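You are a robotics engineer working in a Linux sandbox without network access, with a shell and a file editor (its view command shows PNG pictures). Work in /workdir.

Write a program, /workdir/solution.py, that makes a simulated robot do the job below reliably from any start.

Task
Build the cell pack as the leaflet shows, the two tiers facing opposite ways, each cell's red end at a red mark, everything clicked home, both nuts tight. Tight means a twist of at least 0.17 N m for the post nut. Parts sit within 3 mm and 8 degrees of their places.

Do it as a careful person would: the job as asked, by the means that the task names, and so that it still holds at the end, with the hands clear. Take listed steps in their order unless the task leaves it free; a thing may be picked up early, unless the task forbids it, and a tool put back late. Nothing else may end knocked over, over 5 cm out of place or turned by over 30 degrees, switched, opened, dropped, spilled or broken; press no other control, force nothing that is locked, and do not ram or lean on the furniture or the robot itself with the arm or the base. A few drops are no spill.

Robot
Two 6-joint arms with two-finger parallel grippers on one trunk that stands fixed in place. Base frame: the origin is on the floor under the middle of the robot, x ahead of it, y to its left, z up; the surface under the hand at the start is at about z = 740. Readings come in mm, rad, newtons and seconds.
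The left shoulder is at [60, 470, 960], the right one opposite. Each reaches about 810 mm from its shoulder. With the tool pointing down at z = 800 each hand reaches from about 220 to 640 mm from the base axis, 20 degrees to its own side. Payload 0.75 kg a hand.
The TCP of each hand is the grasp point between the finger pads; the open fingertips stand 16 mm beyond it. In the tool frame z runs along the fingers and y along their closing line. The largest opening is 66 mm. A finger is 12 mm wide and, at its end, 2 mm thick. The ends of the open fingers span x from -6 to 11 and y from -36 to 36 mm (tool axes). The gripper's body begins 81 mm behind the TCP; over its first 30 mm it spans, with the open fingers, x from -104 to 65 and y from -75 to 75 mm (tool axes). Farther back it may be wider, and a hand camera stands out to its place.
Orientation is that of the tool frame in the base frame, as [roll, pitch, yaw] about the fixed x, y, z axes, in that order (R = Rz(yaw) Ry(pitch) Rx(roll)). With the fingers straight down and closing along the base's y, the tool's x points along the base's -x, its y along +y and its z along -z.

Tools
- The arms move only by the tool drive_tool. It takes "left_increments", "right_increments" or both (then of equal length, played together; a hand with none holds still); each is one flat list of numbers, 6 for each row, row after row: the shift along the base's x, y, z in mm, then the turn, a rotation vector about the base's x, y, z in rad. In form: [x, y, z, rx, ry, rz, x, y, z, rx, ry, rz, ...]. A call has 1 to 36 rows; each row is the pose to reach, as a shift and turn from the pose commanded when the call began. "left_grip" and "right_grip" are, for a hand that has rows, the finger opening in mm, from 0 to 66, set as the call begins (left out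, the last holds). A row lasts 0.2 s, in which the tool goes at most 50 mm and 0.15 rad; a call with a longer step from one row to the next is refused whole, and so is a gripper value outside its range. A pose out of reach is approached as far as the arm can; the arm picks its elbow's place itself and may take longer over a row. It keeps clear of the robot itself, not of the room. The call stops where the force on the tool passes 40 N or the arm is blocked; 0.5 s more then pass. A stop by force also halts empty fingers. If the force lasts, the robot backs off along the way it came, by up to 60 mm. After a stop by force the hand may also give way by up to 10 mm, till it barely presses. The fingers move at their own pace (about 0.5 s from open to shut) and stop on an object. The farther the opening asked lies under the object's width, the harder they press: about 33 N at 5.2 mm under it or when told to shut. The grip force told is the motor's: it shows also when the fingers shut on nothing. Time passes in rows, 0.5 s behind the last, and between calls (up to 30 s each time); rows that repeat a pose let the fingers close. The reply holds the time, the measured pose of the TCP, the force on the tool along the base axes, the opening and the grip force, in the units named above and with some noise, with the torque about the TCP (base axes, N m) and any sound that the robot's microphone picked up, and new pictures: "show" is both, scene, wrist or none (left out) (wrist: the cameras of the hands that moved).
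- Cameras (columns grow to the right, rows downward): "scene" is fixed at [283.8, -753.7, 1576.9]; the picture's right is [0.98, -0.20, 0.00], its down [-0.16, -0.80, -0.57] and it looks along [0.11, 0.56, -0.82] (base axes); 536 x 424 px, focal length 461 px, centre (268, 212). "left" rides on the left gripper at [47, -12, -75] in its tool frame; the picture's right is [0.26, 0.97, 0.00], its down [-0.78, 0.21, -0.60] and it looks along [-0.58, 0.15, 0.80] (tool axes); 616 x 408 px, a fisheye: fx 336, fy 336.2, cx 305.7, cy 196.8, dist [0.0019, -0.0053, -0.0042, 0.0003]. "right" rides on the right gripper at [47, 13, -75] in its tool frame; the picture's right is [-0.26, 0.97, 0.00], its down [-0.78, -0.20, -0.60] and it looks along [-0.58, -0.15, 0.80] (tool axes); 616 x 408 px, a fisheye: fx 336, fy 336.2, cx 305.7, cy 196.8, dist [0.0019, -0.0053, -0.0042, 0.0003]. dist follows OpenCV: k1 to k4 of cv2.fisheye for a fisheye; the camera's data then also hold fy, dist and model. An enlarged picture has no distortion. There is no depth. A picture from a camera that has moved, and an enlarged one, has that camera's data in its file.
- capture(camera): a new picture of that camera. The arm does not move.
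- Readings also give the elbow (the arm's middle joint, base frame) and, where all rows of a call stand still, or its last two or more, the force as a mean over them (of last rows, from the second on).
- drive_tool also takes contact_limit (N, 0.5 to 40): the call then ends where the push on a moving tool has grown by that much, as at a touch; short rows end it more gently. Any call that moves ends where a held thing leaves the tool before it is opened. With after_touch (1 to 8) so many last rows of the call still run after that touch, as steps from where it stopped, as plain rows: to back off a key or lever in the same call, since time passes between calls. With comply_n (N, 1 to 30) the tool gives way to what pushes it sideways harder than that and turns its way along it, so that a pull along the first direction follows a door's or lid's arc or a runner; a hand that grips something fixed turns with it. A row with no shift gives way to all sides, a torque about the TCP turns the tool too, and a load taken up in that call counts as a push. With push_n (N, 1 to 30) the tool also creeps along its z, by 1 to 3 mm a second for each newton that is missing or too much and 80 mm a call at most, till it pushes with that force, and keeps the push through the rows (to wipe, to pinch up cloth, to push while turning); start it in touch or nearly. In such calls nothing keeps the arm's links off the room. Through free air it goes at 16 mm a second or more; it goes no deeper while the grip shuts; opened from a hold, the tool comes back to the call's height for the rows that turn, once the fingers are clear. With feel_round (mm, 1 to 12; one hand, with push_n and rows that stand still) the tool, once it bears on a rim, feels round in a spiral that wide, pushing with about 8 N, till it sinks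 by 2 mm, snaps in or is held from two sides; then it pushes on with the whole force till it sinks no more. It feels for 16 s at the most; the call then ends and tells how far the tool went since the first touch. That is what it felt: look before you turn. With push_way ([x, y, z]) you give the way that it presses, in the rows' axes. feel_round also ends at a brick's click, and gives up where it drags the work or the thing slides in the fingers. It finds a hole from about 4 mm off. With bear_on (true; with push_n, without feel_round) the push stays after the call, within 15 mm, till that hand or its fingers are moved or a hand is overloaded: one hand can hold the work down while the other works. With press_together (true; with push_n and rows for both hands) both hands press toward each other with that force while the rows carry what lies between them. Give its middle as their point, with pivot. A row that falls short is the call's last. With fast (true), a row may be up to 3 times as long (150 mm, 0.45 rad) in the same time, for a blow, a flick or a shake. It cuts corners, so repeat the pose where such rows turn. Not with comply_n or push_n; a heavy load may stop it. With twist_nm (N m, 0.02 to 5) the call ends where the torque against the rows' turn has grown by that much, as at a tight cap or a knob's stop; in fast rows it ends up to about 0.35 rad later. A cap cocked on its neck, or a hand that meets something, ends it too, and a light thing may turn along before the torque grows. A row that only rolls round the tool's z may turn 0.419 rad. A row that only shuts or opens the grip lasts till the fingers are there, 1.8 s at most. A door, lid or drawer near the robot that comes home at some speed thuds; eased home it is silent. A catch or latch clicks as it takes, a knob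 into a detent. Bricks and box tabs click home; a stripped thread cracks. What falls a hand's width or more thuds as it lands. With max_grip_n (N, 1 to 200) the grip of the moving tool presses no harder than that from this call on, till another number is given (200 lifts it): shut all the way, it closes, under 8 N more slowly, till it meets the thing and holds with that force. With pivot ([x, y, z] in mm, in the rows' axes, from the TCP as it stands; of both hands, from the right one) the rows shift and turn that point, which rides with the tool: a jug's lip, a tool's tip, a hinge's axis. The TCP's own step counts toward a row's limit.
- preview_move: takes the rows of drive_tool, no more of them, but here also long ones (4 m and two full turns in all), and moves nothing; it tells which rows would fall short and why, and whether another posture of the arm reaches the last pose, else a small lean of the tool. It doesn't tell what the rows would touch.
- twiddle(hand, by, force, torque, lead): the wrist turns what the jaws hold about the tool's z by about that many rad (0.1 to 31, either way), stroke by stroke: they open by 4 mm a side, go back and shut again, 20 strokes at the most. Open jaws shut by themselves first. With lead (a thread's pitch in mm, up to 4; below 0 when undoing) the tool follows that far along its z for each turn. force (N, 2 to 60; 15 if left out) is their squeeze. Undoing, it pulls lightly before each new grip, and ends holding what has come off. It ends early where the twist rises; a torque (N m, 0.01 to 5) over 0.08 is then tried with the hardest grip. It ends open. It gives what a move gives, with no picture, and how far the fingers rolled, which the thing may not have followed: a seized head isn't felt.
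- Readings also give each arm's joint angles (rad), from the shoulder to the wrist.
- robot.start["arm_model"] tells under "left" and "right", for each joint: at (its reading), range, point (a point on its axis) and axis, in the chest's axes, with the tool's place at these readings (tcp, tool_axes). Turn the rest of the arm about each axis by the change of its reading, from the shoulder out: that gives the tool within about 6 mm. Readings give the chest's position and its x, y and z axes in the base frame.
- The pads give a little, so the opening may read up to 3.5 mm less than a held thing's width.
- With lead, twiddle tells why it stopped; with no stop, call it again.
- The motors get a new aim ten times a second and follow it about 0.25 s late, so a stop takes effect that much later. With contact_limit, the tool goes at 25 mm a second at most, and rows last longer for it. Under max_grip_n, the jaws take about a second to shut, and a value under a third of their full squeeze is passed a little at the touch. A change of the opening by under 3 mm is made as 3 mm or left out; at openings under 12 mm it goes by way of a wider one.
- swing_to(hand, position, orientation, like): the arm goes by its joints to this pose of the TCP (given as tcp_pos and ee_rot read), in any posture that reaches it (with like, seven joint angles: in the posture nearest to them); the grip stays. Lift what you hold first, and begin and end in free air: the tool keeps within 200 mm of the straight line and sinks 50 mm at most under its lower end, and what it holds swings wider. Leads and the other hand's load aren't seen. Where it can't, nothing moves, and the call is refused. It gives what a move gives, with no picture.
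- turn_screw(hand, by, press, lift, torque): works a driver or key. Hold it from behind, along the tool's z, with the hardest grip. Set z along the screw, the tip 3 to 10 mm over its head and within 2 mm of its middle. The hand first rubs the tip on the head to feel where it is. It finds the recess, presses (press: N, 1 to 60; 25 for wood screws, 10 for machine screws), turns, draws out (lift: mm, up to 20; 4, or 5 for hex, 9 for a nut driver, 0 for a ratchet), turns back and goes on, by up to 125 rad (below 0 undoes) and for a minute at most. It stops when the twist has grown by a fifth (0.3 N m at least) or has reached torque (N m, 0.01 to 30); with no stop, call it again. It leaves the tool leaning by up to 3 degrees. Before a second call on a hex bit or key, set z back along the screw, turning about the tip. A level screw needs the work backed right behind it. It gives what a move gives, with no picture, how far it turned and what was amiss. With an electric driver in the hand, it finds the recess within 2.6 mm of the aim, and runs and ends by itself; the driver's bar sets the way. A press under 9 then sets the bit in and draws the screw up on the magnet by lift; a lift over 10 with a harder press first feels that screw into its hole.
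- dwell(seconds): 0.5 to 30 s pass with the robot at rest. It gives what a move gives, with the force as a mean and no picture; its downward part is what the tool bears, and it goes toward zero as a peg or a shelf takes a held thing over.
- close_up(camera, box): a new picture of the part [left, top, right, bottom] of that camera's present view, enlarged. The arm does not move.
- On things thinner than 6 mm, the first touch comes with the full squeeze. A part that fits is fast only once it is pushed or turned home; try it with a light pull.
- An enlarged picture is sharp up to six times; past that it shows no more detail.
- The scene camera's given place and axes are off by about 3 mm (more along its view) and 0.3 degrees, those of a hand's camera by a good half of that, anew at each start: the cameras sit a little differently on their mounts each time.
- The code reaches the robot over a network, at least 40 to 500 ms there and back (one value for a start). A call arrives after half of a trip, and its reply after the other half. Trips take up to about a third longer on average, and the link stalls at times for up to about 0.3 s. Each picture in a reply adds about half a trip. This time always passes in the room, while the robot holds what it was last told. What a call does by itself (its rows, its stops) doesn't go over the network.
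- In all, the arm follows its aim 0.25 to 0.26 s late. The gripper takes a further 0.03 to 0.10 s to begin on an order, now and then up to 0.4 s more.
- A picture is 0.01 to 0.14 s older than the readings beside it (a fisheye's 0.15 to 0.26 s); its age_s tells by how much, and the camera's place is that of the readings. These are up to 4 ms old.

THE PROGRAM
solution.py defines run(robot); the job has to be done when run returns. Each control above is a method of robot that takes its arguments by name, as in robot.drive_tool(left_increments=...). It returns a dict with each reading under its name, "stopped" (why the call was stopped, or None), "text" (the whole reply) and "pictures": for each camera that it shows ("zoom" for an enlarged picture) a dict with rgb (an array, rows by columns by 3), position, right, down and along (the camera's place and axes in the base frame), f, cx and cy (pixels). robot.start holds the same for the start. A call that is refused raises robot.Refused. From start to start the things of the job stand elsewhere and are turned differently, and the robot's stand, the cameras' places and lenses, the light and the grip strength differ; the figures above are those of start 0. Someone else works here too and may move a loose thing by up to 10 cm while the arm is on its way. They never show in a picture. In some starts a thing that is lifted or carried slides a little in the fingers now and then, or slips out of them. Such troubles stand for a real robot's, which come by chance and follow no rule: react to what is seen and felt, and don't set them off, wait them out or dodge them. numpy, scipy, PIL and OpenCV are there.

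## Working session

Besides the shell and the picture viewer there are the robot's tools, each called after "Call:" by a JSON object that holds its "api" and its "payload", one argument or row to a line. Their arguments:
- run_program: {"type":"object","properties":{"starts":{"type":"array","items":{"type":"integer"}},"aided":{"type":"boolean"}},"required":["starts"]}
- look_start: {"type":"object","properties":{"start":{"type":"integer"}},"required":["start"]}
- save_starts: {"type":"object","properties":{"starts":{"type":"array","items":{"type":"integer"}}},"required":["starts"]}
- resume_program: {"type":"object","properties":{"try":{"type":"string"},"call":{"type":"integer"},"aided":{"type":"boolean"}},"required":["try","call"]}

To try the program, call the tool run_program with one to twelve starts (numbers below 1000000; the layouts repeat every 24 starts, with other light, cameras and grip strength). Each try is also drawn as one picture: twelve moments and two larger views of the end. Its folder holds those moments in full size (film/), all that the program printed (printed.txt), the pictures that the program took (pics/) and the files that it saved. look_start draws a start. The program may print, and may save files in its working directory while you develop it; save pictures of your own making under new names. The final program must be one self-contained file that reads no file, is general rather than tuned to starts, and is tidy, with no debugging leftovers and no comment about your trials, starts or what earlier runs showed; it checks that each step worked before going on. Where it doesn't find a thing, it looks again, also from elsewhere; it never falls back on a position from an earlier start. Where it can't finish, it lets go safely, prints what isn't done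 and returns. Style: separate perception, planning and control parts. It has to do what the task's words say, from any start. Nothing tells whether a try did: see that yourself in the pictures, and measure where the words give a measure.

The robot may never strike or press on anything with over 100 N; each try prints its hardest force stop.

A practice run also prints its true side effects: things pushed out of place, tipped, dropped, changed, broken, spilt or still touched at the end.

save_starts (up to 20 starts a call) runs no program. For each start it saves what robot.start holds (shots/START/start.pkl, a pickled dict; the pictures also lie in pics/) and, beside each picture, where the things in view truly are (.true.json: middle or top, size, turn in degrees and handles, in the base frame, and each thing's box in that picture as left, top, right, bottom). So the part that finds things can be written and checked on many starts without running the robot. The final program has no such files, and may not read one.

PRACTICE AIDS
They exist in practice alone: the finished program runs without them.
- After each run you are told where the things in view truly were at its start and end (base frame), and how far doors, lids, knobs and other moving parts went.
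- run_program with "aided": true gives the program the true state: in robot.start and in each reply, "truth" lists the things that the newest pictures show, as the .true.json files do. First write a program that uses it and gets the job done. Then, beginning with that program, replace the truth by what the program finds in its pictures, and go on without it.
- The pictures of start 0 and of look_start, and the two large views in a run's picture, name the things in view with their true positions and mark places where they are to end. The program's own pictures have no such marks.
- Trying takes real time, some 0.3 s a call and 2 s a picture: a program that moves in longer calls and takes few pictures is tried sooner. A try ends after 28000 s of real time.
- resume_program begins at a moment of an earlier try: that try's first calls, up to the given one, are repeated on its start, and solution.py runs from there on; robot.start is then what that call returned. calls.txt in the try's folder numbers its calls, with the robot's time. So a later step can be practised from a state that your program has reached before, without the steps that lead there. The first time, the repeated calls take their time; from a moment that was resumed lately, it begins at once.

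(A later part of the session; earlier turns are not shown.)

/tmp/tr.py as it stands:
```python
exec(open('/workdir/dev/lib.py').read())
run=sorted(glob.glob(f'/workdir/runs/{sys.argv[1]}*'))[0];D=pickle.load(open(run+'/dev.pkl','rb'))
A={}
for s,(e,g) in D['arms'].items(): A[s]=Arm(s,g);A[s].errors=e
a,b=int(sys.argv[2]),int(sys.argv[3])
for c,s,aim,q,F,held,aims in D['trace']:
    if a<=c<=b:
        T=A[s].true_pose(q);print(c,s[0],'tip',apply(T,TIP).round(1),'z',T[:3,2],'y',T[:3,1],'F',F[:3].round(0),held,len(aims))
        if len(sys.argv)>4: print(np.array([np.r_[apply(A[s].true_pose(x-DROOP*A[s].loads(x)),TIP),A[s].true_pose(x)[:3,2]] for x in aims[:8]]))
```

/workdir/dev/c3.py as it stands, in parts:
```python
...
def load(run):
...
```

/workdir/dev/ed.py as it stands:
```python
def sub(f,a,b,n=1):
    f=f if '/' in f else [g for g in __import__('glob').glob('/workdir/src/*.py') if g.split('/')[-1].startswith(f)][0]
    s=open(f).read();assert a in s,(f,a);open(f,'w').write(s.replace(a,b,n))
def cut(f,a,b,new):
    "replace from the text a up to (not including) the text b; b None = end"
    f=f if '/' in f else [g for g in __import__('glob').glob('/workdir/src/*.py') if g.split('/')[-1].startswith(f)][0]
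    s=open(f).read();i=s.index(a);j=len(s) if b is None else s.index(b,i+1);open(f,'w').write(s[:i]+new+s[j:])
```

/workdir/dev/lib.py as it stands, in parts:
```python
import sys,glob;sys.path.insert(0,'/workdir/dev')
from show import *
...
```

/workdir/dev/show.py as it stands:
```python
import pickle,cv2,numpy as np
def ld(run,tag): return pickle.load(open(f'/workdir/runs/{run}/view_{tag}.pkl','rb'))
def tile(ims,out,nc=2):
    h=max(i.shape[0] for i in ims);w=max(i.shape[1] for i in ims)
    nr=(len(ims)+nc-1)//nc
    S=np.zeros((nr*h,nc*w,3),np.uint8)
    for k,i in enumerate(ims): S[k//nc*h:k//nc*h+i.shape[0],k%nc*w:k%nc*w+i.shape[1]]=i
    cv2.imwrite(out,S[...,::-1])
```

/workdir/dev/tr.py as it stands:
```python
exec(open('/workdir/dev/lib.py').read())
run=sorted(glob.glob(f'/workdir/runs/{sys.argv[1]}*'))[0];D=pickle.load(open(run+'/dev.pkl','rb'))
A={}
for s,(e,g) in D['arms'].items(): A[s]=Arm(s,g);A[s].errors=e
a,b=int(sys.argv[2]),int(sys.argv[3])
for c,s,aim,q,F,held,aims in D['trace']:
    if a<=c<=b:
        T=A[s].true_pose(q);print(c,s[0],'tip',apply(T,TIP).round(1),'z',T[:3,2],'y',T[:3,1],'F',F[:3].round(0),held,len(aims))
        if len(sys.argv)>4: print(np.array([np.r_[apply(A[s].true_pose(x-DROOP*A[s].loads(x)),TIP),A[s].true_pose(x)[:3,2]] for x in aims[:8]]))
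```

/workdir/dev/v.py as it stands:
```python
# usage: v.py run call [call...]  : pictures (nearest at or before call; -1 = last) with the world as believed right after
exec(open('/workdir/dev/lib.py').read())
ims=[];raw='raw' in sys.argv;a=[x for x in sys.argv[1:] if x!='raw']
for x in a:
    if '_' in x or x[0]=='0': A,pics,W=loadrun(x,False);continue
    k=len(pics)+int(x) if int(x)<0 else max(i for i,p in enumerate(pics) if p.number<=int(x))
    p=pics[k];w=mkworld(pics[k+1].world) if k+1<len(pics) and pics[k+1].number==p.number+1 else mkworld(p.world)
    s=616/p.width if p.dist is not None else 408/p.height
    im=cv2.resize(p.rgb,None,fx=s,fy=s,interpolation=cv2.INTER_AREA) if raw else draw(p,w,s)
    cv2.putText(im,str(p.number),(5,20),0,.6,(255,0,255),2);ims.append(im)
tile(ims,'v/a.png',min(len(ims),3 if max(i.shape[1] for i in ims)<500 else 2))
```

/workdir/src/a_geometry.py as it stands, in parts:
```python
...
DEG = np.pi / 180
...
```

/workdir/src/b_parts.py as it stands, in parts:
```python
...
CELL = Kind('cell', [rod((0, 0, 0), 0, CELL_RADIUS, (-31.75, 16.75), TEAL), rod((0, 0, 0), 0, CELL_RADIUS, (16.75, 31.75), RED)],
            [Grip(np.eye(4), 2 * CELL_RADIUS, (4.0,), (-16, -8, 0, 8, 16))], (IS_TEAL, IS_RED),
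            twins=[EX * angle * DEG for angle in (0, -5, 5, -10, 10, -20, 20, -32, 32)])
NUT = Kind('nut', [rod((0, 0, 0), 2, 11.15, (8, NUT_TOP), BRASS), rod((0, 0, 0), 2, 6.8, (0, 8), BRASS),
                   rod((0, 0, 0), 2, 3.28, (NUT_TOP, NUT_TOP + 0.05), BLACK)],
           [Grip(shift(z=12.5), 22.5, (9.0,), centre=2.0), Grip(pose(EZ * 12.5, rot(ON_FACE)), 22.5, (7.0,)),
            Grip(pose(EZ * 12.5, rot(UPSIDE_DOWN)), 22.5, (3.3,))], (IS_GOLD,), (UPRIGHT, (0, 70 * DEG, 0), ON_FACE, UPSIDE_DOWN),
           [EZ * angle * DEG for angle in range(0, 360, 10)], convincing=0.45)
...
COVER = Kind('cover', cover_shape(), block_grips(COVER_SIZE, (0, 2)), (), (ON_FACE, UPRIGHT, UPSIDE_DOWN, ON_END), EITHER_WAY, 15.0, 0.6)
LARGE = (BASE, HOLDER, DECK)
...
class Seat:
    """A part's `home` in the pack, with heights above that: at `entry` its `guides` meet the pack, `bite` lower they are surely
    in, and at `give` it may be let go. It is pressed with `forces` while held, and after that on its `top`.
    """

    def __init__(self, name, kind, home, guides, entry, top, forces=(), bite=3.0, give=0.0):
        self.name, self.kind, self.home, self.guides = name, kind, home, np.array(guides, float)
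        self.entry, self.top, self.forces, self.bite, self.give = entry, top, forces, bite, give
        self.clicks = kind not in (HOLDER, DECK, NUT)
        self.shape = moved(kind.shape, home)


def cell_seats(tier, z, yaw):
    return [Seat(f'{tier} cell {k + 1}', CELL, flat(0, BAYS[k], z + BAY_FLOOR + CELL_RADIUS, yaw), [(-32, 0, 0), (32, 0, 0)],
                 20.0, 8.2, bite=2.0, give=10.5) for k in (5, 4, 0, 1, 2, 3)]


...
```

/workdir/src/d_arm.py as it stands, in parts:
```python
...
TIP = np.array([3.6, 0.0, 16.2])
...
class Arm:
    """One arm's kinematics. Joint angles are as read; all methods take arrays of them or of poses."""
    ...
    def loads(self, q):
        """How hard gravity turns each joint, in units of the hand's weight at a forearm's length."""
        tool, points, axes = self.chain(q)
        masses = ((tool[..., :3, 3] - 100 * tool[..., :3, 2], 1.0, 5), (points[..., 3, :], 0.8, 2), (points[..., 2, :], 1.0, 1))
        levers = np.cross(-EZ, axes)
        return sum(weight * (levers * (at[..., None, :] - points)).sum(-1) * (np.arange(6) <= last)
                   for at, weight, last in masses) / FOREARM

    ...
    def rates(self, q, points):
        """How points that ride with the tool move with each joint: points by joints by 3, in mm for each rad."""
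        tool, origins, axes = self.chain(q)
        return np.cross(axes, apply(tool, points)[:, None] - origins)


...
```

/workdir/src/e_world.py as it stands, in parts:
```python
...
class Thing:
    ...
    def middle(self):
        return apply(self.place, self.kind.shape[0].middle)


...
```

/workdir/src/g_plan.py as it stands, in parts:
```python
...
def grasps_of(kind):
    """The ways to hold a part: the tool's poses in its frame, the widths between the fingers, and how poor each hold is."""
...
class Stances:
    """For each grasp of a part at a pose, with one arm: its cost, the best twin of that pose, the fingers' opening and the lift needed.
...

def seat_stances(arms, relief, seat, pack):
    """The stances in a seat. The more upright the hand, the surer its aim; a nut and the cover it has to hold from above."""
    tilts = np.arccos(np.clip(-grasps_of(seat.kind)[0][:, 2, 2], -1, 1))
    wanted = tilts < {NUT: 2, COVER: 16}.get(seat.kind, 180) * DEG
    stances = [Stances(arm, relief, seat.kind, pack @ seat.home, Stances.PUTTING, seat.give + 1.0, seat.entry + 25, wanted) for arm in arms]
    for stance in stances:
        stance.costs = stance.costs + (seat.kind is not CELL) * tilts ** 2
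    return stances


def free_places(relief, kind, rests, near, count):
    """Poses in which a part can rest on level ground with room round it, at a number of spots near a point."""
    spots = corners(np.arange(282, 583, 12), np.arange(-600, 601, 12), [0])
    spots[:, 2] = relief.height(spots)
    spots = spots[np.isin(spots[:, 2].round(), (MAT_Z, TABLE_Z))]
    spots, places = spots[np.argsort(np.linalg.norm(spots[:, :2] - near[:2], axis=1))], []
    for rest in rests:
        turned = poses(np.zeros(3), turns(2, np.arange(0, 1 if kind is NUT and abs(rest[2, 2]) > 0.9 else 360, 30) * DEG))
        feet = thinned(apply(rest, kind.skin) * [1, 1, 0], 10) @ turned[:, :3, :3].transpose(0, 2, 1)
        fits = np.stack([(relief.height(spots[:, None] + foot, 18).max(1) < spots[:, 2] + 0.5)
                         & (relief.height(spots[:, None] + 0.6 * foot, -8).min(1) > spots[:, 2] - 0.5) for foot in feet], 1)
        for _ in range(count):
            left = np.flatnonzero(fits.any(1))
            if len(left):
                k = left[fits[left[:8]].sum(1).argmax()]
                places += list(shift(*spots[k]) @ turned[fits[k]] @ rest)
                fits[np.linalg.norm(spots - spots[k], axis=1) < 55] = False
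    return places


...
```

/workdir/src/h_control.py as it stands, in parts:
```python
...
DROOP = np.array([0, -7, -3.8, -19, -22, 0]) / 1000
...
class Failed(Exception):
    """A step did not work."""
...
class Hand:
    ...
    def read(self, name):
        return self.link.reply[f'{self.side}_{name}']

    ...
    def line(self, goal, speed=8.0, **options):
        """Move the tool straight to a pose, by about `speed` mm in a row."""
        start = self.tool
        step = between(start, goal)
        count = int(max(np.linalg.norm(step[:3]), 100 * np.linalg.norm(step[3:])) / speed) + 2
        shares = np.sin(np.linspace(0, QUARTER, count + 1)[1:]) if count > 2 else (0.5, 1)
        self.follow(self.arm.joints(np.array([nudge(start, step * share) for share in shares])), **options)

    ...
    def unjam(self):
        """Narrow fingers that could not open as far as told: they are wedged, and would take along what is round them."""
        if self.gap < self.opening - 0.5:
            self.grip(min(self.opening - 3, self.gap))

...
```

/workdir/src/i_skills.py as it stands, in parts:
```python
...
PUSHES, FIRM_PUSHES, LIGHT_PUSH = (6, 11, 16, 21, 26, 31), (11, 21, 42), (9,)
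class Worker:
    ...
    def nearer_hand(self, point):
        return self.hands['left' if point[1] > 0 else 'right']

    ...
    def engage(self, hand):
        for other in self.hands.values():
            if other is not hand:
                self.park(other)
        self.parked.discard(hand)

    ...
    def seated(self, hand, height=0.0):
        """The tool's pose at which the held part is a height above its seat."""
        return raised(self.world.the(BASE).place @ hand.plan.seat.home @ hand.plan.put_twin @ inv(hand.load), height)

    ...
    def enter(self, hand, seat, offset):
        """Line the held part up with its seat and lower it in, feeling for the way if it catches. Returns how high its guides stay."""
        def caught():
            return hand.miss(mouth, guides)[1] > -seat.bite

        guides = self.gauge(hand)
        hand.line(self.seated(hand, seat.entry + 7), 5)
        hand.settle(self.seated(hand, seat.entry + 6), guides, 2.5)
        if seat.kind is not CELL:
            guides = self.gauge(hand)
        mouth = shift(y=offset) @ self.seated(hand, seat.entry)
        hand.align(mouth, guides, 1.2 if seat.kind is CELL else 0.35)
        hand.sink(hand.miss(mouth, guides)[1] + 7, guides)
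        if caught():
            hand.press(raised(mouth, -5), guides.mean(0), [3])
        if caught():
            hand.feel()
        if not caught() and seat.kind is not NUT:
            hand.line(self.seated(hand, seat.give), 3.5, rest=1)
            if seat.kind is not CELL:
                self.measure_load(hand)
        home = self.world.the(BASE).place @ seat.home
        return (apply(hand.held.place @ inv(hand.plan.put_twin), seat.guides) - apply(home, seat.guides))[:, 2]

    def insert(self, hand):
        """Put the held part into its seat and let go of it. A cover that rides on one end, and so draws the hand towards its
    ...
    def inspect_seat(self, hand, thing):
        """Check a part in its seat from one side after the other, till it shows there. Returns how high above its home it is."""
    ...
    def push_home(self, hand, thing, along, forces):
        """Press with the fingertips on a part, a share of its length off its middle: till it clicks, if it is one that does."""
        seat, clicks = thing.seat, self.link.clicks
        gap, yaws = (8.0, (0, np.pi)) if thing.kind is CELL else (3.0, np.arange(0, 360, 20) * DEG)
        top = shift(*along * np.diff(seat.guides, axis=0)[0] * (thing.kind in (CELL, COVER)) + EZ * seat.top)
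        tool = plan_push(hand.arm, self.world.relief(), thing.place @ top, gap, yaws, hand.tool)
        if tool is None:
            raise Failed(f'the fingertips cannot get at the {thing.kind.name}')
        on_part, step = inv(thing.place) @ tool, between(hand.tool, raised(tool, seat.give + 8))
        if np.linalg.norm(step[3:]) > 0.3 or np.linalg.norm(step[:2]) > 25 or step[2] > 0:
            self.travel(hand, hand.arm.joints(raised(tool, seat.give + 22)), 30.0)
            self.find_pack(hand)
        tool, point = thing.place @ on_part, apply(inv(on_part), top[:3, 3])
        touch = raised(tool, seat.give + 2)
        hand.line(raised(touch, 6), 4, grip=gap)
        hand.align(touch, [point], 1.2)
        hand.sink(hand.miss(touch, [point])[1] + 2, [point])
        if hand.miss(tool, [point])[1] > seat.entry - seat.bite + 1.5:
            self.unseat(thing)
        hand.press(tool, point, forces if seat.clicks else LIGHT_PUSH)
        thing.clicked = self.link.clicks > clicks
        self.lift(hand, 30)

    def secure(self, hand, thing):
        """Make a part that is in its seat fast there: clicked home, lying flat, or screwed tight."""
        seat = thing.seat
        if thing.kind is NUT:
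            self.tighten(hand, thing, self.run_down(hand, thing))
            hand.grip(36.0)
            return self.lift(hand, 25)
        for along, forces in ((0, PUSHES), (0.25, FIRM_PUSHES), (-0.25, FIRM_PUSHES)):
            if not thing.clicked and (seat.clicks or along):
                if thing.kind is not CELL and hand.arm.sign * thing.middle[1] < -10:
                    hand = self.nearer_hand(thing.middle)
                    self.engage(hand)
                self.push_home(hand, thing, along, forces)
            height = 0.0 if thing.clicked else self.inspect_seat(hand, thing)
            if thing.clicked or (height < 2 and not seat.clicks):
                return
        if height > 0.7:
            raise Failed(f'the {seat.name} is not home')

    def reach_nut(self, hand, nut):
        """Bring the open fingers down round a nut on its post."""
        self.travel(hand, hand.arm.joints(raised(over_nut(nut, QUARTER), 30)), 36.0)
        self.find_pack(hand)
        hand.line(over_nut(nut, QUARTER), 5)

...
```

```bash
cd /workdir; cat dev/lib.py | head -60; cat > /tmp/e1.py <<'E'
import sys;sys.path.insert(0,'/workdir/dev')
from ed import *
sub('b','''    in, and at `give` it may be let go. It is pressed with `forces` while held, and after that on its `top`.''','''    in, and at `give` it comes to rest, let go from `drop` higher. It is pressed with `forces` while held, and after that on its `top`.''')
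sub('b',"forces=(), bite=3.0, give=0.0):","forces=(), bite=3.0, give=0.0, drop=0.0):")
sub('b',"self.entry, self.top, self.forces, self.bite, self.give = entry, top, forces, bite, give","self.entry, self.top, self.forces, self.bite, self.give, self.drop = entry, top, forces, bite, give, drop")
sub('b',"bite=2.0, give=10.5)","bite=2.0, give=10.5, drop=2.5)")
sub('i',"hand.line(self.seated(hand, seat.give), 3.5, rest=1)","hand.line(self.seated(hand, seat.give + seat.drop), 3.5, rest=1)")
sub('h',"if self.gap < self.opening - 0.5:","if self.gap < self.opening - 1.2:")
cut('g','def seat_stances','def free_places','''def seat_stances(arms, relief, seat, pack):
    """The stances in a seat. The more upright the hand, the surer its aim: a nut it has to hold from straight above, the cover nearly so."""
    tilts = np.arccos(np.clip(-grasps_of(seat.kind)[0][:, 2, 2], -1, 1))
    wanted = tilts < {NUT: 2, COVER: 46}.get(seat.kind, 180) * DEG
    stances = [Stances(arm, relief, seat.kind, pack @ seat.home, Stances.PUTTING, seat.give + 1.0, seat.entry + 25, wanted) for arm in arms]
    least = min(tilts[np.isfinite(stance.costs)].min(initial=np.pi) for stance in stances)
    needless = (tilts > max(least, 15 * DEG) + DEG) & (seat.kind is COVER)
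    for stance in stances:
        stance.costs = np.where(needless, np.inf, stance.costs + (seat.kind is not CELL) * tilts ** 2)
    return stances


''')
E
python3 /tmp/e1.py; for s in 17 18 22; do f=runs/043_start$s/log.txt; echo == $s; awk '/checkpoint yellow fuse/{p=1} /checkpoint green fuse/{p=0} p' $f | grep -v 'pack True' | tail -22 | cut -c1-150; done
```

```text
import sys,glob;sys.path.insert(0,'/workdir/dev')
from show import *
for f in sorted(glob.glob('/workdir/src/*.py')): exec(compile(open(f).read(),f,'exec'))
np.set_printoptions(precision=2,suppress=True,linewidth=160)
_s=open('/workdir/dev/fitmodel.py').read();exec(_s[_s.index('def overlay'):])
def repic(d,arm=None,gap=66):
    p=Picture.__new__(Picture);p.__dict__.update(d);p._channels=None;p.screens=[(finger_shape(gap),inv(arm.mount()))] if arm else []
    return p
def load_x1(run):
    LOG,SAVE,E,P=pickle.load(open(f'/workdir/runs/{run}/x1.pkl','rb'));A={};pics=[]
    for s in E: A[s]=Arm(s,E[s][1]);A[s].errors=E[s][0]
    for s,q,g,d in SAVE:
        if s in A: p=repic(d,A[s],g);p.camera=A[s].true_pose(p.q)@A[s].mount();pics.append(p)
    return A,pics,P
def topview(pics,frame,xs,ys,z,step):
    X,Y=np.meshgrid(np.arange(xs[1],xs[0],-step),np.arange(ys[1],ys[0],-step),indexing='ij');W=apply(frame,np.stack([X,Y,0*X+z],-1))
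    out=np.zeros(X.shape+(3,),np.uint8);best=np.zeros(X.shape)
    for p in pics:
        px=p.pixels(W);d=p.camera[:3,3]-W;r=np.linalg.norm(d,axis=-1);sc=(d[...,2]/r)**4/r*p.clear(px)*p.focal[0]
        m=sc>best;out[m]=p.sample(px,p.rgb)[m];best[m]=sc[m]
    for x in range(int(np.ceil(xs[0]/50))*50,int(xs[1]),50): cv2.putText(out,str(x),(0,int((xs[1]-x)/step)+4),0,.4,(255,0,255));out[int((xs[1]-x)/step),::6]=(255,0,255)
    for y in range(int(np.ceil(ys[0]/50))*50,int(ys[1]),50): cv2.putText(out,str(y),(int((ys[1]-y)/step),10),0,.4,(255,0,255));out[::6,min(int((ys[1]-y)/step),out.shape[1]-1)]=(255,0,255)
    return out
KINDS={k.name:k for k in (MAT,BASE,HOLDER,DECK,CELL,NUT,YELLOW_FUSE,GREEN_FUSE,PLUG,COVER)}
SEATS={s.name:s for s in LEAFLET}
def mkworld(ts):
    w=World();w.unseen=[]
    for n,p,m in ts: w.add(KINDS[n],p).seat=SEATS.get(m)
    return w
def loadrun(run,final=True):
    run=sorted(glob.glob(f'/workdir/runs/{run}*'))[0];D=pickle.load(open(run+'/dev.pkl','rb'));A={};pics=[]
    for s,(e,g) in D['arms'].items(): A[s]=Arm(s,g);A[s].errors=e
    F=[f for f in sorted(glob.glob(run+'/pics/*.png'),key=lambda f:int(f.split('/')[-1].split('_')[0])) if '/000_' not in f]
    for k,d in enumerate(D['pics']):
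        p=HandPicture.__new__(HandPicture);p.__dict__.update(d);p._channels=None
        if final: p.arm=A[d['side']]
        else: p.arm=Arm(d['side'],d['given']);p.arm.errors=d['errors']
        p.rgb=cv2.imdecode(d['png'],1) if 'png' in d else cv2.imread(F[k])[...,::-1].copy()
        p.recalibrate();pics.append(p)
    return A,pics,mkworld(D['world'])
def truth_of(run,when='start'):
    pass
def draw(p,W,scale=1,skip=()):
    im=cv2.resize(p.rgb,None,fx=scale,fy=scale,interpolation=cv2.INTER_CUBIC) if scale!=1 else p.rgb.copy();v=inv(p.camera)
    for t in W.things:
        if t.kind is MAT or t.kind in skip: continue
        pts,n,ch=visible_edges(p,t.kind.shape,v@t.place,p.screens,5)
        for u in (p.project(apply(v@t.place,pts))+.5)*scale-.5: cv2.circle(im,tuple(np.round(u*16).astype(int)),10,(255,0,255) if t.kind is NUT else (0,0,255),-1,cv2.LINE_AA,4)
    return im
def desc(t): return '%s(%.0f %.0f %.0f y%.0f e%.0f)'%(t.kind.name[:4],*t.middle,heading(t.place[:,0 if t.kind in(CELL,NUT,BASE,HOLDER,DECK,MAT) else 1])/DEG,t.evidence)
== 17
 2085 c1069   held 0.84 83 [-1.13 -0.51  1.85 -0.11 -2.34  0.04]
 2090 c1072   align 1.48 -> 0.26 in 2, above 2.8
 2092 c1073   sink 9.79 [-0.45 -1.07 -6.9 ] F [-1.3, 1.7, 6.1]
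 2095 c1076   held 0.98 63 [ 0.09 -0.01 -0.   -0.    0.35 -0.13]
 2095 c1076   enter green fuse 0.00 [6.16 6.16] 
 2105 c1081   press 21 [-1.18  0.56 -0.67] from [0.51 0.8  6.16] tilt47 [10. 13. 25.]
 2105 c1081   let go green fuse 27.80
 2106 c1082   released gree(464 -11 832 y92 e78) in pack [ -1.03 -18.55  70.82   0.75   0.58  -0.09] gap 40.70
 2117 c1088   align 0.92 -> 0.92 in 0, above 7.1
 2119 c1089   sink 9.09 [-0.66 -0.04 -5.9 ] F [-14.1, -16.2, 0.5]
 2128 c1094 STOPPED drive_tool stopped in row 5 (right hand): the force on the tool passed its limit at 40 N (the readings are from after the
 2129 c1095   press 26 [-0.37 -0.41  3.34] from [-0.24  0.12  3.19] tilt15 [ -8. -12.  -1.]
 2144 c1103   seated green fuse 0.88 150 [-0.08 -0.24  0.83  1.16  0.15 -0.16]
 2158 c1111   align 1.33 -> 1.00 in 4, above 10.0
 2160 c1112   sink 12.00 [-0.57 -0.94 -9.56] F [-13.2, -16.1, 1.5]
 2166 c1115 STOPPED drive_tool stopped in row 2 (right hand): the force on the tool passed its limit at 48 N (the readings are from after the
 2167 c1116   press 42 [ 0.23 -0.04  3.18] from [1.17 1.21 2.44] tilt15 [-1. -2.  1.]
 2176 c1123   seated green fuse 0.94 159 [-0.04 -0.17  1.24  1.44 -0.21 -0.27]
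 2187 c1128   align 2.02 -> 0.32 in 1, above 4.8
 2188 c1129   sink 6.79 [-0.56 -0.77 -4.41] F [-6.7, -8.9, 2.7]
 2190 c1130   text ['heard: snap']
 2192 c1131   press 11 [-0.06 -0.59  2.16] from [ 0.05 -0.41  2.39] tilt15 [ 4.  6. 18.]
== 18
 2134 c1109   press 3 [0.52 0.04 3.07] from [0.41 0.   4.1 ] tilt44 [ 4. -7. 10.]
 2152 c1110   text ['the left tool went since the first touch: [-3.0, 1.1, -6.1]']
 2154 c1111   !feel [-0.63  1.02 -6.18 -2.6  -2.05  2.43]
 2157 c1114   held 0.82 81 [-0.42  0.5   0.09 -0.85 -1.77  0.87]
 2157 c1114   enter green fuse 0.00 [3.62 3.39] 
 2166 c1119   press 21 [-2.17 -0.58  0.69] from [ 0.31 -0.27  3.51] tilt46 [ 2. -2. 26.]
 2166 c1119   let go green fuse 27.80
 2168 c1120   released gree(462 -25 833 y89 e58) in pack [ -2.   -19.44  72.17  -0.88   0.77   0.2 ] gap 40.80
 2187 c1128   align 0.38 -> 0.38 in 0, above 3.2
 2189 c1129   sink 5.22 [ 1.02  0.42 -0.94] F [-11.8, -15.1, 2.7]
 2199 c1134 STOPPED drive_tool stopped in row 5 (right hand): the force on the tool passed its limit at 40 N (the readings are from after the
 2200 c1135   press 26 [1.41 0.36 8.13] from [1.13 0.62 4.28] tilt15 [10. 13.  4.]
 2209 c1142   seated green fuse 0.99 145 [ 0.12 -0.36  1.13  2.32 -0.27 -0.26]
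 2218 c1146   align 0.74 -> 0.74 in 0, above 5.4
 2220 c1147   sink 7.37 [-0.04 -0.22 -5.21] F [0.1, 0.6, 5.1]
 2225 c1150 STOPPED drive_tool stopped in row 2 (right hand): the force on the tool passed its limit at 40 N (the readings are from after the
 2226 c1151   press 42 [0.31 1.42 4.36] from [-0.13  0.56  2.16] tilt15 [10. 13.  4.]
 2235 c1158   seated green fuse 0.92 149 [ 0.3  -0.26  1.18  1.28 -0.99  0.04]
 2244 c1162   align 0.28 -> 0.28 in 0, above 4.6
 2246 c1163   sink 6.63 [ 0.03  0.13 -4.8 ] F [-3.6, -5.3, 4.2]
 2248 c1164   text ['heard: snap']
 2249 c1165   press 11 [0.17 0.04 0.97] from [0.38 0.58 1.83] tilt15 [13. 16. 18.]
== 22
 2096 c1193   measure green fuse 0.78 261 [-0.28 -0.15  0.03  0.21 -0.68  0.07]
 2096 c1193   seen [ 0.23  0.19  0.08  0.01  0.7  -0.3 ] ok
 2104 c1195   grasp miss [ 0.59 -1.23 -0.4  -0.1  -0.08  0.07] gap 27.70 33.50
 2121 c1202   held 0.84 230 [-0.23 -0.06 -0.42 -0.35  0.85  0.77]
 2125 c1204   sink 11.46 [-0.89 -1.41 -5.08] F [-6.5, -13.0, 10.8]
 2126 c1205   let go green fuse 27.70
 2128 c1206   released gree(282 -55 747 y-0 e83) in pack [-200.41  -48.65   -1.51   68.14   69.53  -70.1 ] gap 40.90
 2131 c1208 approach r gree(282 -55 747 y-0 e83) cost 3.53 tilts 44 46 w 28.80 40.80 to green fuse
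 2142 c1213   measure green fuse 0.98 217 [-0.47  0.84 -2.03  1.05  0.04 -1.32]
 2142 c1213   seen [-0.47  0.84 -2.03  1.05  0.04 -1.32] ok
 2147 c1215   grasp miss [-1.62  0.27 -1.38 -0.2   0.13  0.43] gap 27.70 33.10
 2159 c1222   held 1.00 54 [ 0.27 -0.45 -0.4   1.02  0.56  0.46]
 2165 c1226   held 0.80 64 [-0.08 -0.01 -0.02  0.04 -0.73  0.04]
 2177 c1235   align 1.95 -> 0.89 in 8, above 12.7
 2179 c1236   sink 19.73 [ -0.85  -2.74 -15.24] F [-5.6, -11.3, 4.2]
 2182 c1238   press 3 [-0.15 -0.36  1.5 ] from [-0.33 -0.67  2.49] tilt45 [3. 6. 9.]
 2185 c1241   held 0.99 48 [ 0.1   0.04  0.05 -0.05  0.45 -0.03]
 2185 c1241   enter green fuse 0.00 [6.08 6.11] 
 2193 c1245   text ['heard: snap']
 2194 c1246   press 21 [-1.55 -0.24 -0.13] from [-0.04  0.38  6.09] tilt45 [ 8.  7. 23.]
 2194 c1246   let go green fuse 27.70
 2195 c1247   released gree(482 -15 833 y89 e83) in pack [ -1.47 -19.36  71.36   0.54   0.41  -0.13] gap 40.60
```

```bash
cd /workdir; python3 dev/tr.py 043_start17 1076 1081;python3 dev/tr.py 043_start17 1088 1095; python3 dev/tr.py 043_start17 1111 1116; python3 dev/tr.py 043_start17 1128 1131; cat > /tmp/q.py <<'E'
exec(open('/workdir/dev/lib.py').read())
D=pickle.load(open('/workdir/runs/043_start17/dev.pkl','rb'));A=Arm('right',D['arms']['right'][1]);A.errors=D['arms']['right'][0]
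for c,s,aim,q,F,held,aims in D['trace']:
    if 1088<=c<=1095 or 1128<=c<=1131: print(c,q.round(3),((aim-q-DROOP*A.loads(q))*1000).round(0),A.rates(q,[TIP])[0,:,2].round())
E
python3 /tmp/q.py
```

```text
1077 r tip [461.7 -12.  841. ] z [ 0.73  0.03 -0.68] y [ 0.04 -1.   -0.  ] F [-2. -6. 12.] green fuse 5
1078 r tip [461.6 -12.1 839.6] z [ 0.73  0.03 -0.69] y [ 0.04 -1.   -0.01] F [ 4.  5. 16.] green fuse 5
1079 r tip [461.4 -12.4 838.6] z [ 0.72  0.03 -0.69] y [ 0.03 -1.   -0.01] F [ 5.  8. 19.] green fuse 5
1080 r tip [460.9 -12.4 837.1] z [ 0.72  0.04 -0.69] y [ 0.03 -1.   -0.02] F [10. 13. 25.] green fuse 5
1081 r tip [460.7 -12.3 837.1] z [ 0.72  0.04 -0.69] y [ 0.03 -1.   -0.02] F [-0. -0. -2.] green fuse 3
1088 r tip [469.4 -10.  853.2] z [ 0.24  0.1  -0.97] y [ 0.38 -0.93 -0.  ] F [2. 5. 5.] None 5
1089 r tip [468.8 -10.1 847.2] z [ 0.23  0.09 -0.97] y [ 0.38 -0.93  0.  ] F [-14. -16.   0.] None 5
1090 r tip [469.4  -9.5 846.8] z [ 0.24  0.1  -0.96] y [ 0.38 -0.92 -0.  ] F [13. 16. 16.] None 5
1091 r tip [468.1 -10.4 846.7] z [ 0.24  0.1  -0.97] y [ 0.38 -0.93 -0.  ] F [ 1.  1. 16.] None 5
1092 r tip [468.1 -10.5 846.7] z [ 0.24  0.1  -0.97] y [ 0.38 -0.93 -0.  ] F [-2. -3. 19.] None 5
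1093 r tip [468.  -10.8 846.6] z [ 0.24  0.1  -0.97] y [ 0.38 -0.93 -0.  ] F [ 4.  4. 25.] None 5
1094 r tip [468.1 -10.8 846.8] z [ 0.24  0.1  -0.97] y [ 0.38 -0.93 -0.  ] F [ -8. -12.  -1.] None 5
1095 r tip [468.6 -10.6 847.4] z [ 0.24  0.1  -0.97] y [ 0.38 -0.93 -0.  ] F [ 7.  9. -4.] None 3
1111 r tip [471.2  -8.4 856.5] z [ 0.24  0.1  -0.96] y [-0.38  0.92  0.  ] F [-8. -8. -1.] None 2
1112 r tip [470.7  -9.3 846.9] z [ 0.23  0.09 -0.97] y [-0.38  0.92 -0.  ] F [-13. -16.   2.] None 6
1113 r tip [470.3  -9.7 846.7] z [ 0.24  0.11 -0.96] y [-0.38  0.92  0.01] F [15. 20. 19.] None 5
1114 r tip [469.2 -10.9 846.4] z [ 0.24  0.1  -0.97] y [-0.38  0.93  0.  ] F [ 5.  4. 22.] None 5
1115 r tip [469.5 -11.3 846.4] z [ 0.24  0.1  -0.97] y [-0.38  0.93  0.  ] F [-1. -2.  1.] None 1
1116 r tip [469.7 -10.6 847.6] z [ 0.24  0.11 -0.97] y [-0.38  0.93  0.01] F [ 8. 10. -4.] None 3
1128 r tip [469.8 -10.6 851. ] z [ 0.24  0.1  -0.97] y [-0.38  0.93  0.  ] F [12. 15. -1.] None 2
1129 r tip [469.3 -11.4 846.6] z [ 0.24  0.09 -0.97] y [-0.38  0.93 -0.  ] F [-7. -9.  3.] None 4
1130 r tip [469.7 -11.6 846.3] z [ 0.24  0.1  -0.97] y [-0.38  0.92  0.  ] F [ 4.  6. 18.] None 5
1131 r tip [469.2 -11.6 846.4] z [ 0.24  0.1  -0.97] y [-0.38  0.92  0.  ] F [6. 8. 0.] None 3
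1088 [ 0.9   0.86  0.88 -0.15  1.18 -2.64] [ 1. 25.  8. -3. -4.  4.] [   0. -612. -346.  -31.  -49.    0.]
1089 [ 0.9   0.87  0.88 -0.15  1.18 -2.64] [-0. 29.  1. -2.  2. -0.] [   0. -611. -344.  -31.  -47.    0.]
1090 [ 0.9   0.86  0.9  -0.15  1.15 -2.64] [ 0. 44.  7.  4. 15.  2.] [   0. -612. -346.  -31.  -50.    0.]
1091 [ 0.9   0.86  0.91 -0.15  1.16 -2.63] [-0. 58. 13.  7. 15.  0.] [   0. -611. -345.  -31.  -49.    0.]
1092 [ 0.9   0.86  0.91 -0.15  1.16 -2.63] [-0. 71. 20. 10. 21. -0.] [   0. -610. -345.  -31.  -49.    0.]
1093 [ 0.9   0.86  0.91 -0.15  1.16 -2.63] [ 1. 83. 28. 12. 25. -1.] [   0. -610. -344.  -31.  -48.    0.]
1094 [ 0.9   0.86  0.91 -0.15  1.16 -2.63] [ 0. 30.  7.  1.  2.  0.] [   0. -610. -344.  -31.  -49.    0.]
1095 [ 0.9   0.86  0.9  -0.15  1.16 -2.63] [ 0.  0.  1.  2.  0. -0.] [   0. -611. -345.  -31.  -49.    0.]
1128 [ 0.89  0.89  0.83 -0.14  1.21  0.49] [  2. -16.  -3.   1.   3.   3.] [   0. -612. -341.  -27.  -43.   -0.]
1129 [ 0.89  0.9   0.83 -0.15  1.21  0.49] [-1. 29. -1.  3. -0. -1.] [   0. -611. -339.  -28.  -42.   -0.]
1130 [ 0.89  0.89  0.84 -0.15  1.2   0.49] [ 1. 50. 26.  8.  4. -0.] [   0. -611. -340.  -28.  -42.   -0.]
1131 [ 0.89  0.89  0.84 -0.15  1.2   0.49] [-1.  0.  0.  0. -2. -0.] [   0. -610. -340.  -28.  -42.   -0.]
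```

```bash
cd /workdir; cat > /tmp/e2.py <<'E'
import sys;sys.path.insert(0,'/workdir/dev')
from ed import *
sub('i',"(thing.kind in (CELL, COVER))","(thing.kind not in LARGE)")
cut('i',"        for along, forces in ((0, PUSHES)","    def reach_nut",'''        heights = []
        for along, forces in ((0, PUSHES), (0.25, FIRM_PUSHES), (-0.25, FIRM_PUSHES)):
            if not thing.clicked and (seat.clicks or along):
                if thing.kind is not CELL and hand.arm.sign * thing.middle[1] < -10:
                    hand = self.nearer_hand(thing.middle)
                    self.engage(hand)
                self.push_home(hand, thing, along, forces)
            if thing.clicked:
                return
            heights.append(self.inspect_seat(hand, thing))
            if heights[-1] < 2 and not seat.clicks:
                return
        if np.median(heights) > 0.6:
            raise Failed(f'the {seat.name} is not home')

''')
E
python3 /tmp/e2.py; for r in 043_start18 043_start20 042_start8; do echo == $r; grep -E 'clarify|FAILED|approach . (yell|gree|plug)|released (yell|gree|plug)' runs/$r/log.txt | cut -c1-150 | head -16; done; grep -h 'yell(' runs/043_start*/log.txt | grep 'c1[0-9][0-9] \|c[0-9][0-9] ' | grep -o '\(yell\|gree\|plug\|cove\|mat\)([^)]*)' | paste - - - - - | head -8
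```

```text
== 043_start18
  283 c125 approach l plug(434 15 755 y-88 e20) cost 0.88 tilts 17 15 w 16.60 28.60 to [335.3 -36.  754.9]
  321 c146   released plug(325 -35 756 y-90 e43) in pack [-183.46  -59.46    5.84  126.95    1.58 -127.12] gap 28.90
  881 c440 FAILED the cell does not sit in its place
 1893 c982 !! clarify yell(306 154 752 y-155 e29)
 1910 c989 !! clarify yell(305 154 752 y-152 e29)
 1919 c993 !! clarify yell(307 154 752 y-151 e29)
 1928 c997 !! clarify yell(306 155 752 y-152 e29)
 1941 c1002 !! clarify yell(306 154 752 y-152 e29)
 1950 c1006 FAILED no hand can get at the yellow fuse
 1968 c1014 approach l yell(307 154 752 y-151 e29) cost 4.61 tilts 30 30 w 28.80 40.80 to [282.   115.1  744.45]
 2005 c1033   released yell(281 129 744 y180 e81) in pack [-184.13  118.98   -7.29  -69.36   67.91   70.41] gap 40.80
 2008 c1035 approach l yell(281 129 744 y180 e81) cost 2.42 tilts 44 45 w 28.80 40.80 to yellow fuse
 2075 c1074   released yell(463 14 833 y89 e81) in pack [-0.76 19.18 72.04  0.    0.16 -0.46] gap 40.80
 2078 c1076 approach l gree(489 166 754 y178 e50) cost 3.49 tilts 46 45 w 28.80 40.80 to green fuse
 2168 c1120   released gree(462 -25 833 y89 e58) in pack [ -2.   -19.44  72.17  -0.88   0.77   0.2 ] gap 40.80
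 2438 c1263 approach r plug(326 -32 756 y-90 e48) cost 3.02 tilts 23 68 w 16.60 28.60 to plug
== 043_start20
  288 c137 approach l gree(416 63 754 y-136 e39) cost 0.61 tilts 2 0 w 28.80 40.80 to [440.45 187.76 754.45]
  323 c156   released gree(434 197 755 y-150 e67) in pack [-84.51 246.8    4.4  -89.32  52.87  90.98] gap 40.80
 1822 c1029 approach r yell(429 -220 754 y72 e54) cost 3.58 tilts 39 52 w 28.80 40.80 to yellow fuse
 1872 c1063   released yell(458 20 832 y91 e66) in pack [ 0.16 18.68 71.35 -0.12  0.33  0.46] gap 40.80
 1875 c1065 approach l gree(434 197 755 y-150 e67) cost 3.61 tilts 44 45 w 28.80 40.80 to green fuse
 1941 c1105   released gree(457 -18 834 y90 e58) in pack [ -1.29 -19.34  72.7   -0.89   0.37   0.22] gap 40.80
 2125 c1205 approach r plug(446 -185 755 y-45 e49) cost 3.50 tilts 45 45 w 16.60 28.60 to plug
 2138 c1211 !! clarify plug(446 -185 755 y-45 e49)
 2145 c1215 approach r plug(446 -185 756 y-45 e49) cost 3.54 tilts 44 45 w 16.60 28.60 to plug
 2152 c1219 !! clarify plug(446 -185 756 y-45 e49)
 2164 c1224 approach r plug(447 -184 756 y-45 e49) cost 3.34 tilts 46 45 w 16.60 28.60 to plug
 2176 c1229 !! clarify plug(447 -184 756 y-45 e49)
 2185 c1233 approach r plug(446 -185 756 y-45 e49) cost 3.56 tilts 45 45 w 16.60 28.60 to plug
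 2192 c1237 !! clarify plug(446 -185 756 y-45 e49)
 2199 c1241 approach r plug(447 -185 756 y-45 e49) cost 3.53 tilts 44 45 w 16.60 28.60 to plug
 2248 c1271   released plug(430 -54 830 y90 e49) in pack [-28.38 -55.77  69.81   0.23   0.27  -0.16] gap 28.70
== 042_start8
  272 c123 approach l yell(438 76 754 y-34 e42) cost 0.66 tilts 6 8 w 28.80 40.80 to [450.   184.9  754.45]
  308 c142   released yell(448 175 754 y-0 e37) in pack [-87.8  232.79   4.17  68.84  69.98 -69.06] gap 40.80
  323 c148 !! clarify uppe(537 223 751 y179 e0)
 1615 c880 FAILED the pack does not show clearly
 1695 c925 approach l yell(449 175 754 y-1 e49) cost 2.91 tilts 3 0 w 28.80 40.80 to [279.55   4.24 744.45]
 1729 c944   released yell(285 -3 744 y30 e60) in pack [-162.81   96.5    -5.62   68.5    70.65  -67.42] gap 40.80
 1732 c946 approach r yell(285 -3 744 y30 e60) cost 2.87 tilts 31 60 w 28.80 40.80 to yellow fuse
 1794 c985   released yell(459 12 833 y118 e68) in pack [-0.17 18.72 72.08  0.26  0.61  0.63] gap 40.80
 1797 c987 approach r gree(318 -259 755 y144 e40) cost 4.45 tilts 27 60 w 28.80 40.80 to green fuse
 1864 c1026   released gree(476 -21 832 y118 e52) in pack [ -1.41 -18.88  71.22   0.77   1.68   0.59] gap 40.80
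 1949 c1079 FAILED the green fuse is not home
 2087 c1162 !! clarify plug(396 36 755 y-161 e26)
 2148 c1188 !! clarify plug(368 20 755 y-140 e33)
 2152 c1192 !! clarify plug(368 21 755 y-143 e33)
 2162 c1197 !! clarify plug(367 21 756 y-143 e33)
 2170 c1201 !! clarify plug(368 21 756 y-142 e33)
mat(527 -78 745 y-0 e0)	gree(364 136 752 y180 e27)	yell(364 73 753 y39 e47)	plug(498 -399 755 y-101 e17)	cove(460 -79 772 y90 e0)
mat(539 -103 745 y0 e0)	plug(440 -119 755 y170 e24)	gree(364 -234 752 y-50 e37)	yell(431 -158 754 y58 e34)	cove(371 -49 762 y-118 e0)
mat(484 -69 745 y1 e0)	yell(442 -189 754 y-79 e36)	gree(445 -241 754 y36 e34)	plug(281 -279 744 y-71 e19)	cove(426 17 759 y122 e0)
mat(475 22 745 y-1 e0)	plug(434 15 755 y-88 e20)	yell(306 154 752 y-155 e29)	gree(490 164 755 y178 e26)	cove(413 104 762 y91 e0)
mat(484 -58 745 y1 e0)	gree(416 63 754 y-136 e39)	plug(448 -185 755 y-45 e13)	yell(429 -221 754 y71 e56)	cove(416 -77 762 y95 e0)
mat(483 42 745 y0 e0)	gree(282 288 744 y-17 e36)	plug(434 -128 755 y95 e23)	yell(293 25 744 y6 e51)	cove(417 42 772 y90 e0)
mat(480 -82 745 y-2 e0)	plug(432 65 755 y-102 e15)	yell(437 -302 755 y37 e18)	gree(382 -100 754 y14 e42)	cove(414 -14 762 y127 e0)
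mat(536 -38 745 y1 e0)	plug(354 89 748 y94 e14)	gree(509 -256 754 y115 e46)	yell(337 -191 744 y152 e23)	cove(478 -111 762 y-128 e0)
```

```bash
cd /workdir; awk '/c1205 approach/{p=1} /c1271/{p=0} p' runs/043_start20/log.txt | grep -v 'pack True' | head -24 | cut -c1-130; python3 dev/v.py 043_start20 1211 1247; sed -n 1,400p src/f_find.py | grep -n 'def \|^class '
```

```text
 2125 c1205 approach r plug(446 -185 755 y-45 e49) cost 3.50 tilts 45 45 w 16.60 28.60 to plug
 2138 c1211   measure plug 0.56 173 [-0.2  -0.12  1.67  1.25  0.34 -0.25]
 2138 c1211 !! clarify plug(446 -185 755 y-45 e49)
 2145 c1215   measure plug 1.00 188 [ 0.35 -0.67  1.1   0.56  1.22 -0.03]
 2145 c1215   seen [ 0.35 -0.67  1.1   0.56  1.22 -0.03] REPLAN
 2145 c1215 approach r plug(446 -185 756 y-45 e49) cost 3.54 tilts 44 45 w 16.60 28.60 to plug
 2152 c1219   measure plug 0.54 159 [-0.28  0.53  0.38  0.84 -1.09 -0.16]
 2152 c1219 !! clarify plug(446 -185 756 y-45 e49)
 2164 c1224   measure plug 0.86 176 [ 0.42  1.02  0.39  0.69 -1.35 -0.29]
 2164 c1224   seen [ 0.42  1.02  0.39  0.69 -1.35 -0.29] REPLAN
 2164 c1224 approach r plug(447 -184 756 y-45 e49) cost 3.34 tilts 46 45 w 16.60 28.60 to plug
 2176 c1229   measure plug 0.56 168 [-0.85 -0.47  0.01  0.12  0.38  0.1 ]
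 2176 c1229 !! clarify plug(447 -184 756 y-45 e49)
 2185 c1233   measure plug 0.97 181 [-1.07 -0.49  0.09 -1.27  0.17 -0.3 ]
 2185 c1233   seen [-1.07 -0.49  0.09 -1.27  0.17 -0.3 ] REPLAN
 2185 c1233 approach r plug(446 -185 756 y-45 e49) cost 3.56 tilts 45 45 w 16.60 28.60 to plug
 2192 c1237   measure plug 0.56 170 [-0.07  0.08  0.37  1.19  0.33  0.39]
 2192 c1237 !! clarify plug(446 -185 756 y-45 e49)
 2199 c1241   measure plug 1.00 185 [ 0.76 -0.29 -0.49  0.63  1.21  0.61]
 2199 c1241   seen [ 0.76 -0.29 -0.49  0.63  1.21  0.61] REPLAN
 2199 c1241 approach r plug(447 -185 756 y-45 e49) cost 3.53 tilts 44 45 w 16.60 28.60 to plug
 2206 c1245   measure plug 0.61 159 [-0.18  0.47  0.27  0.81 -1.15 -0.23]
 2206 c1245   seen [-0.18  0.47  0.27  0.81 -1.15 -0.23] ok
 2214 c1249   grasp miss [-0.05  1.1   0.67  0.14 -0.36  0.07] gap 15.80 33.20
7:class HandPicture(Picture):
10:    def __init__(self, data, arm, q, gap):
15:    def recalibrate(self):
21:class Finder:
24:    def __init__(self, world, arms):
27:    def sight_fingers(self, picture):
38:    def fit_level(self, picture, thing, reach=None, swing=3):
53:    def sight(self, picture, thing, reach=None):
69:    def ground(self, points, radius=0):
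75:    def on_table(self, points, margin=0):
79:    def neighbours(self, point, without=()):
84:    def refit(self, picture, kind, place, without=(), reach=3.0, height_doubt=1.0):
91:    def measure(self, picture, thing):
96:        def fitted(place):
102:        def variants(place, steps):
106:        def best_of(places):
124:    def grounded(self, picture, kind, place):
132:    def tinted_share(self, picture, kind, place, others):
147:    def identify(self, picture, kind, pixel, without=()):
166:    def recheck(self, picture, thing):
176:    def crowded(self, kind, place):
181:    def discover(self, picture, free):
203:    def account_for(picture, free, thing, place):
213:    def scan(self, picture):
235:    def track_pack(self, picture, reach=4.0):
247:    def fit_held(self, picture, thing):
260:    def fit_seated(self, picture, thing, above=0.0):
268:    def open_side(self, picture, cover):
275:        def through(solids):
278:        def face(z, inset):
291:    def bare_grounds(self, picture):
304:    def search_cover(self, pictures, middle, reach):
310:        def field(of, level):
332:    def open_ground(self, depth):
339:    def shows_well(picture, spots):
```

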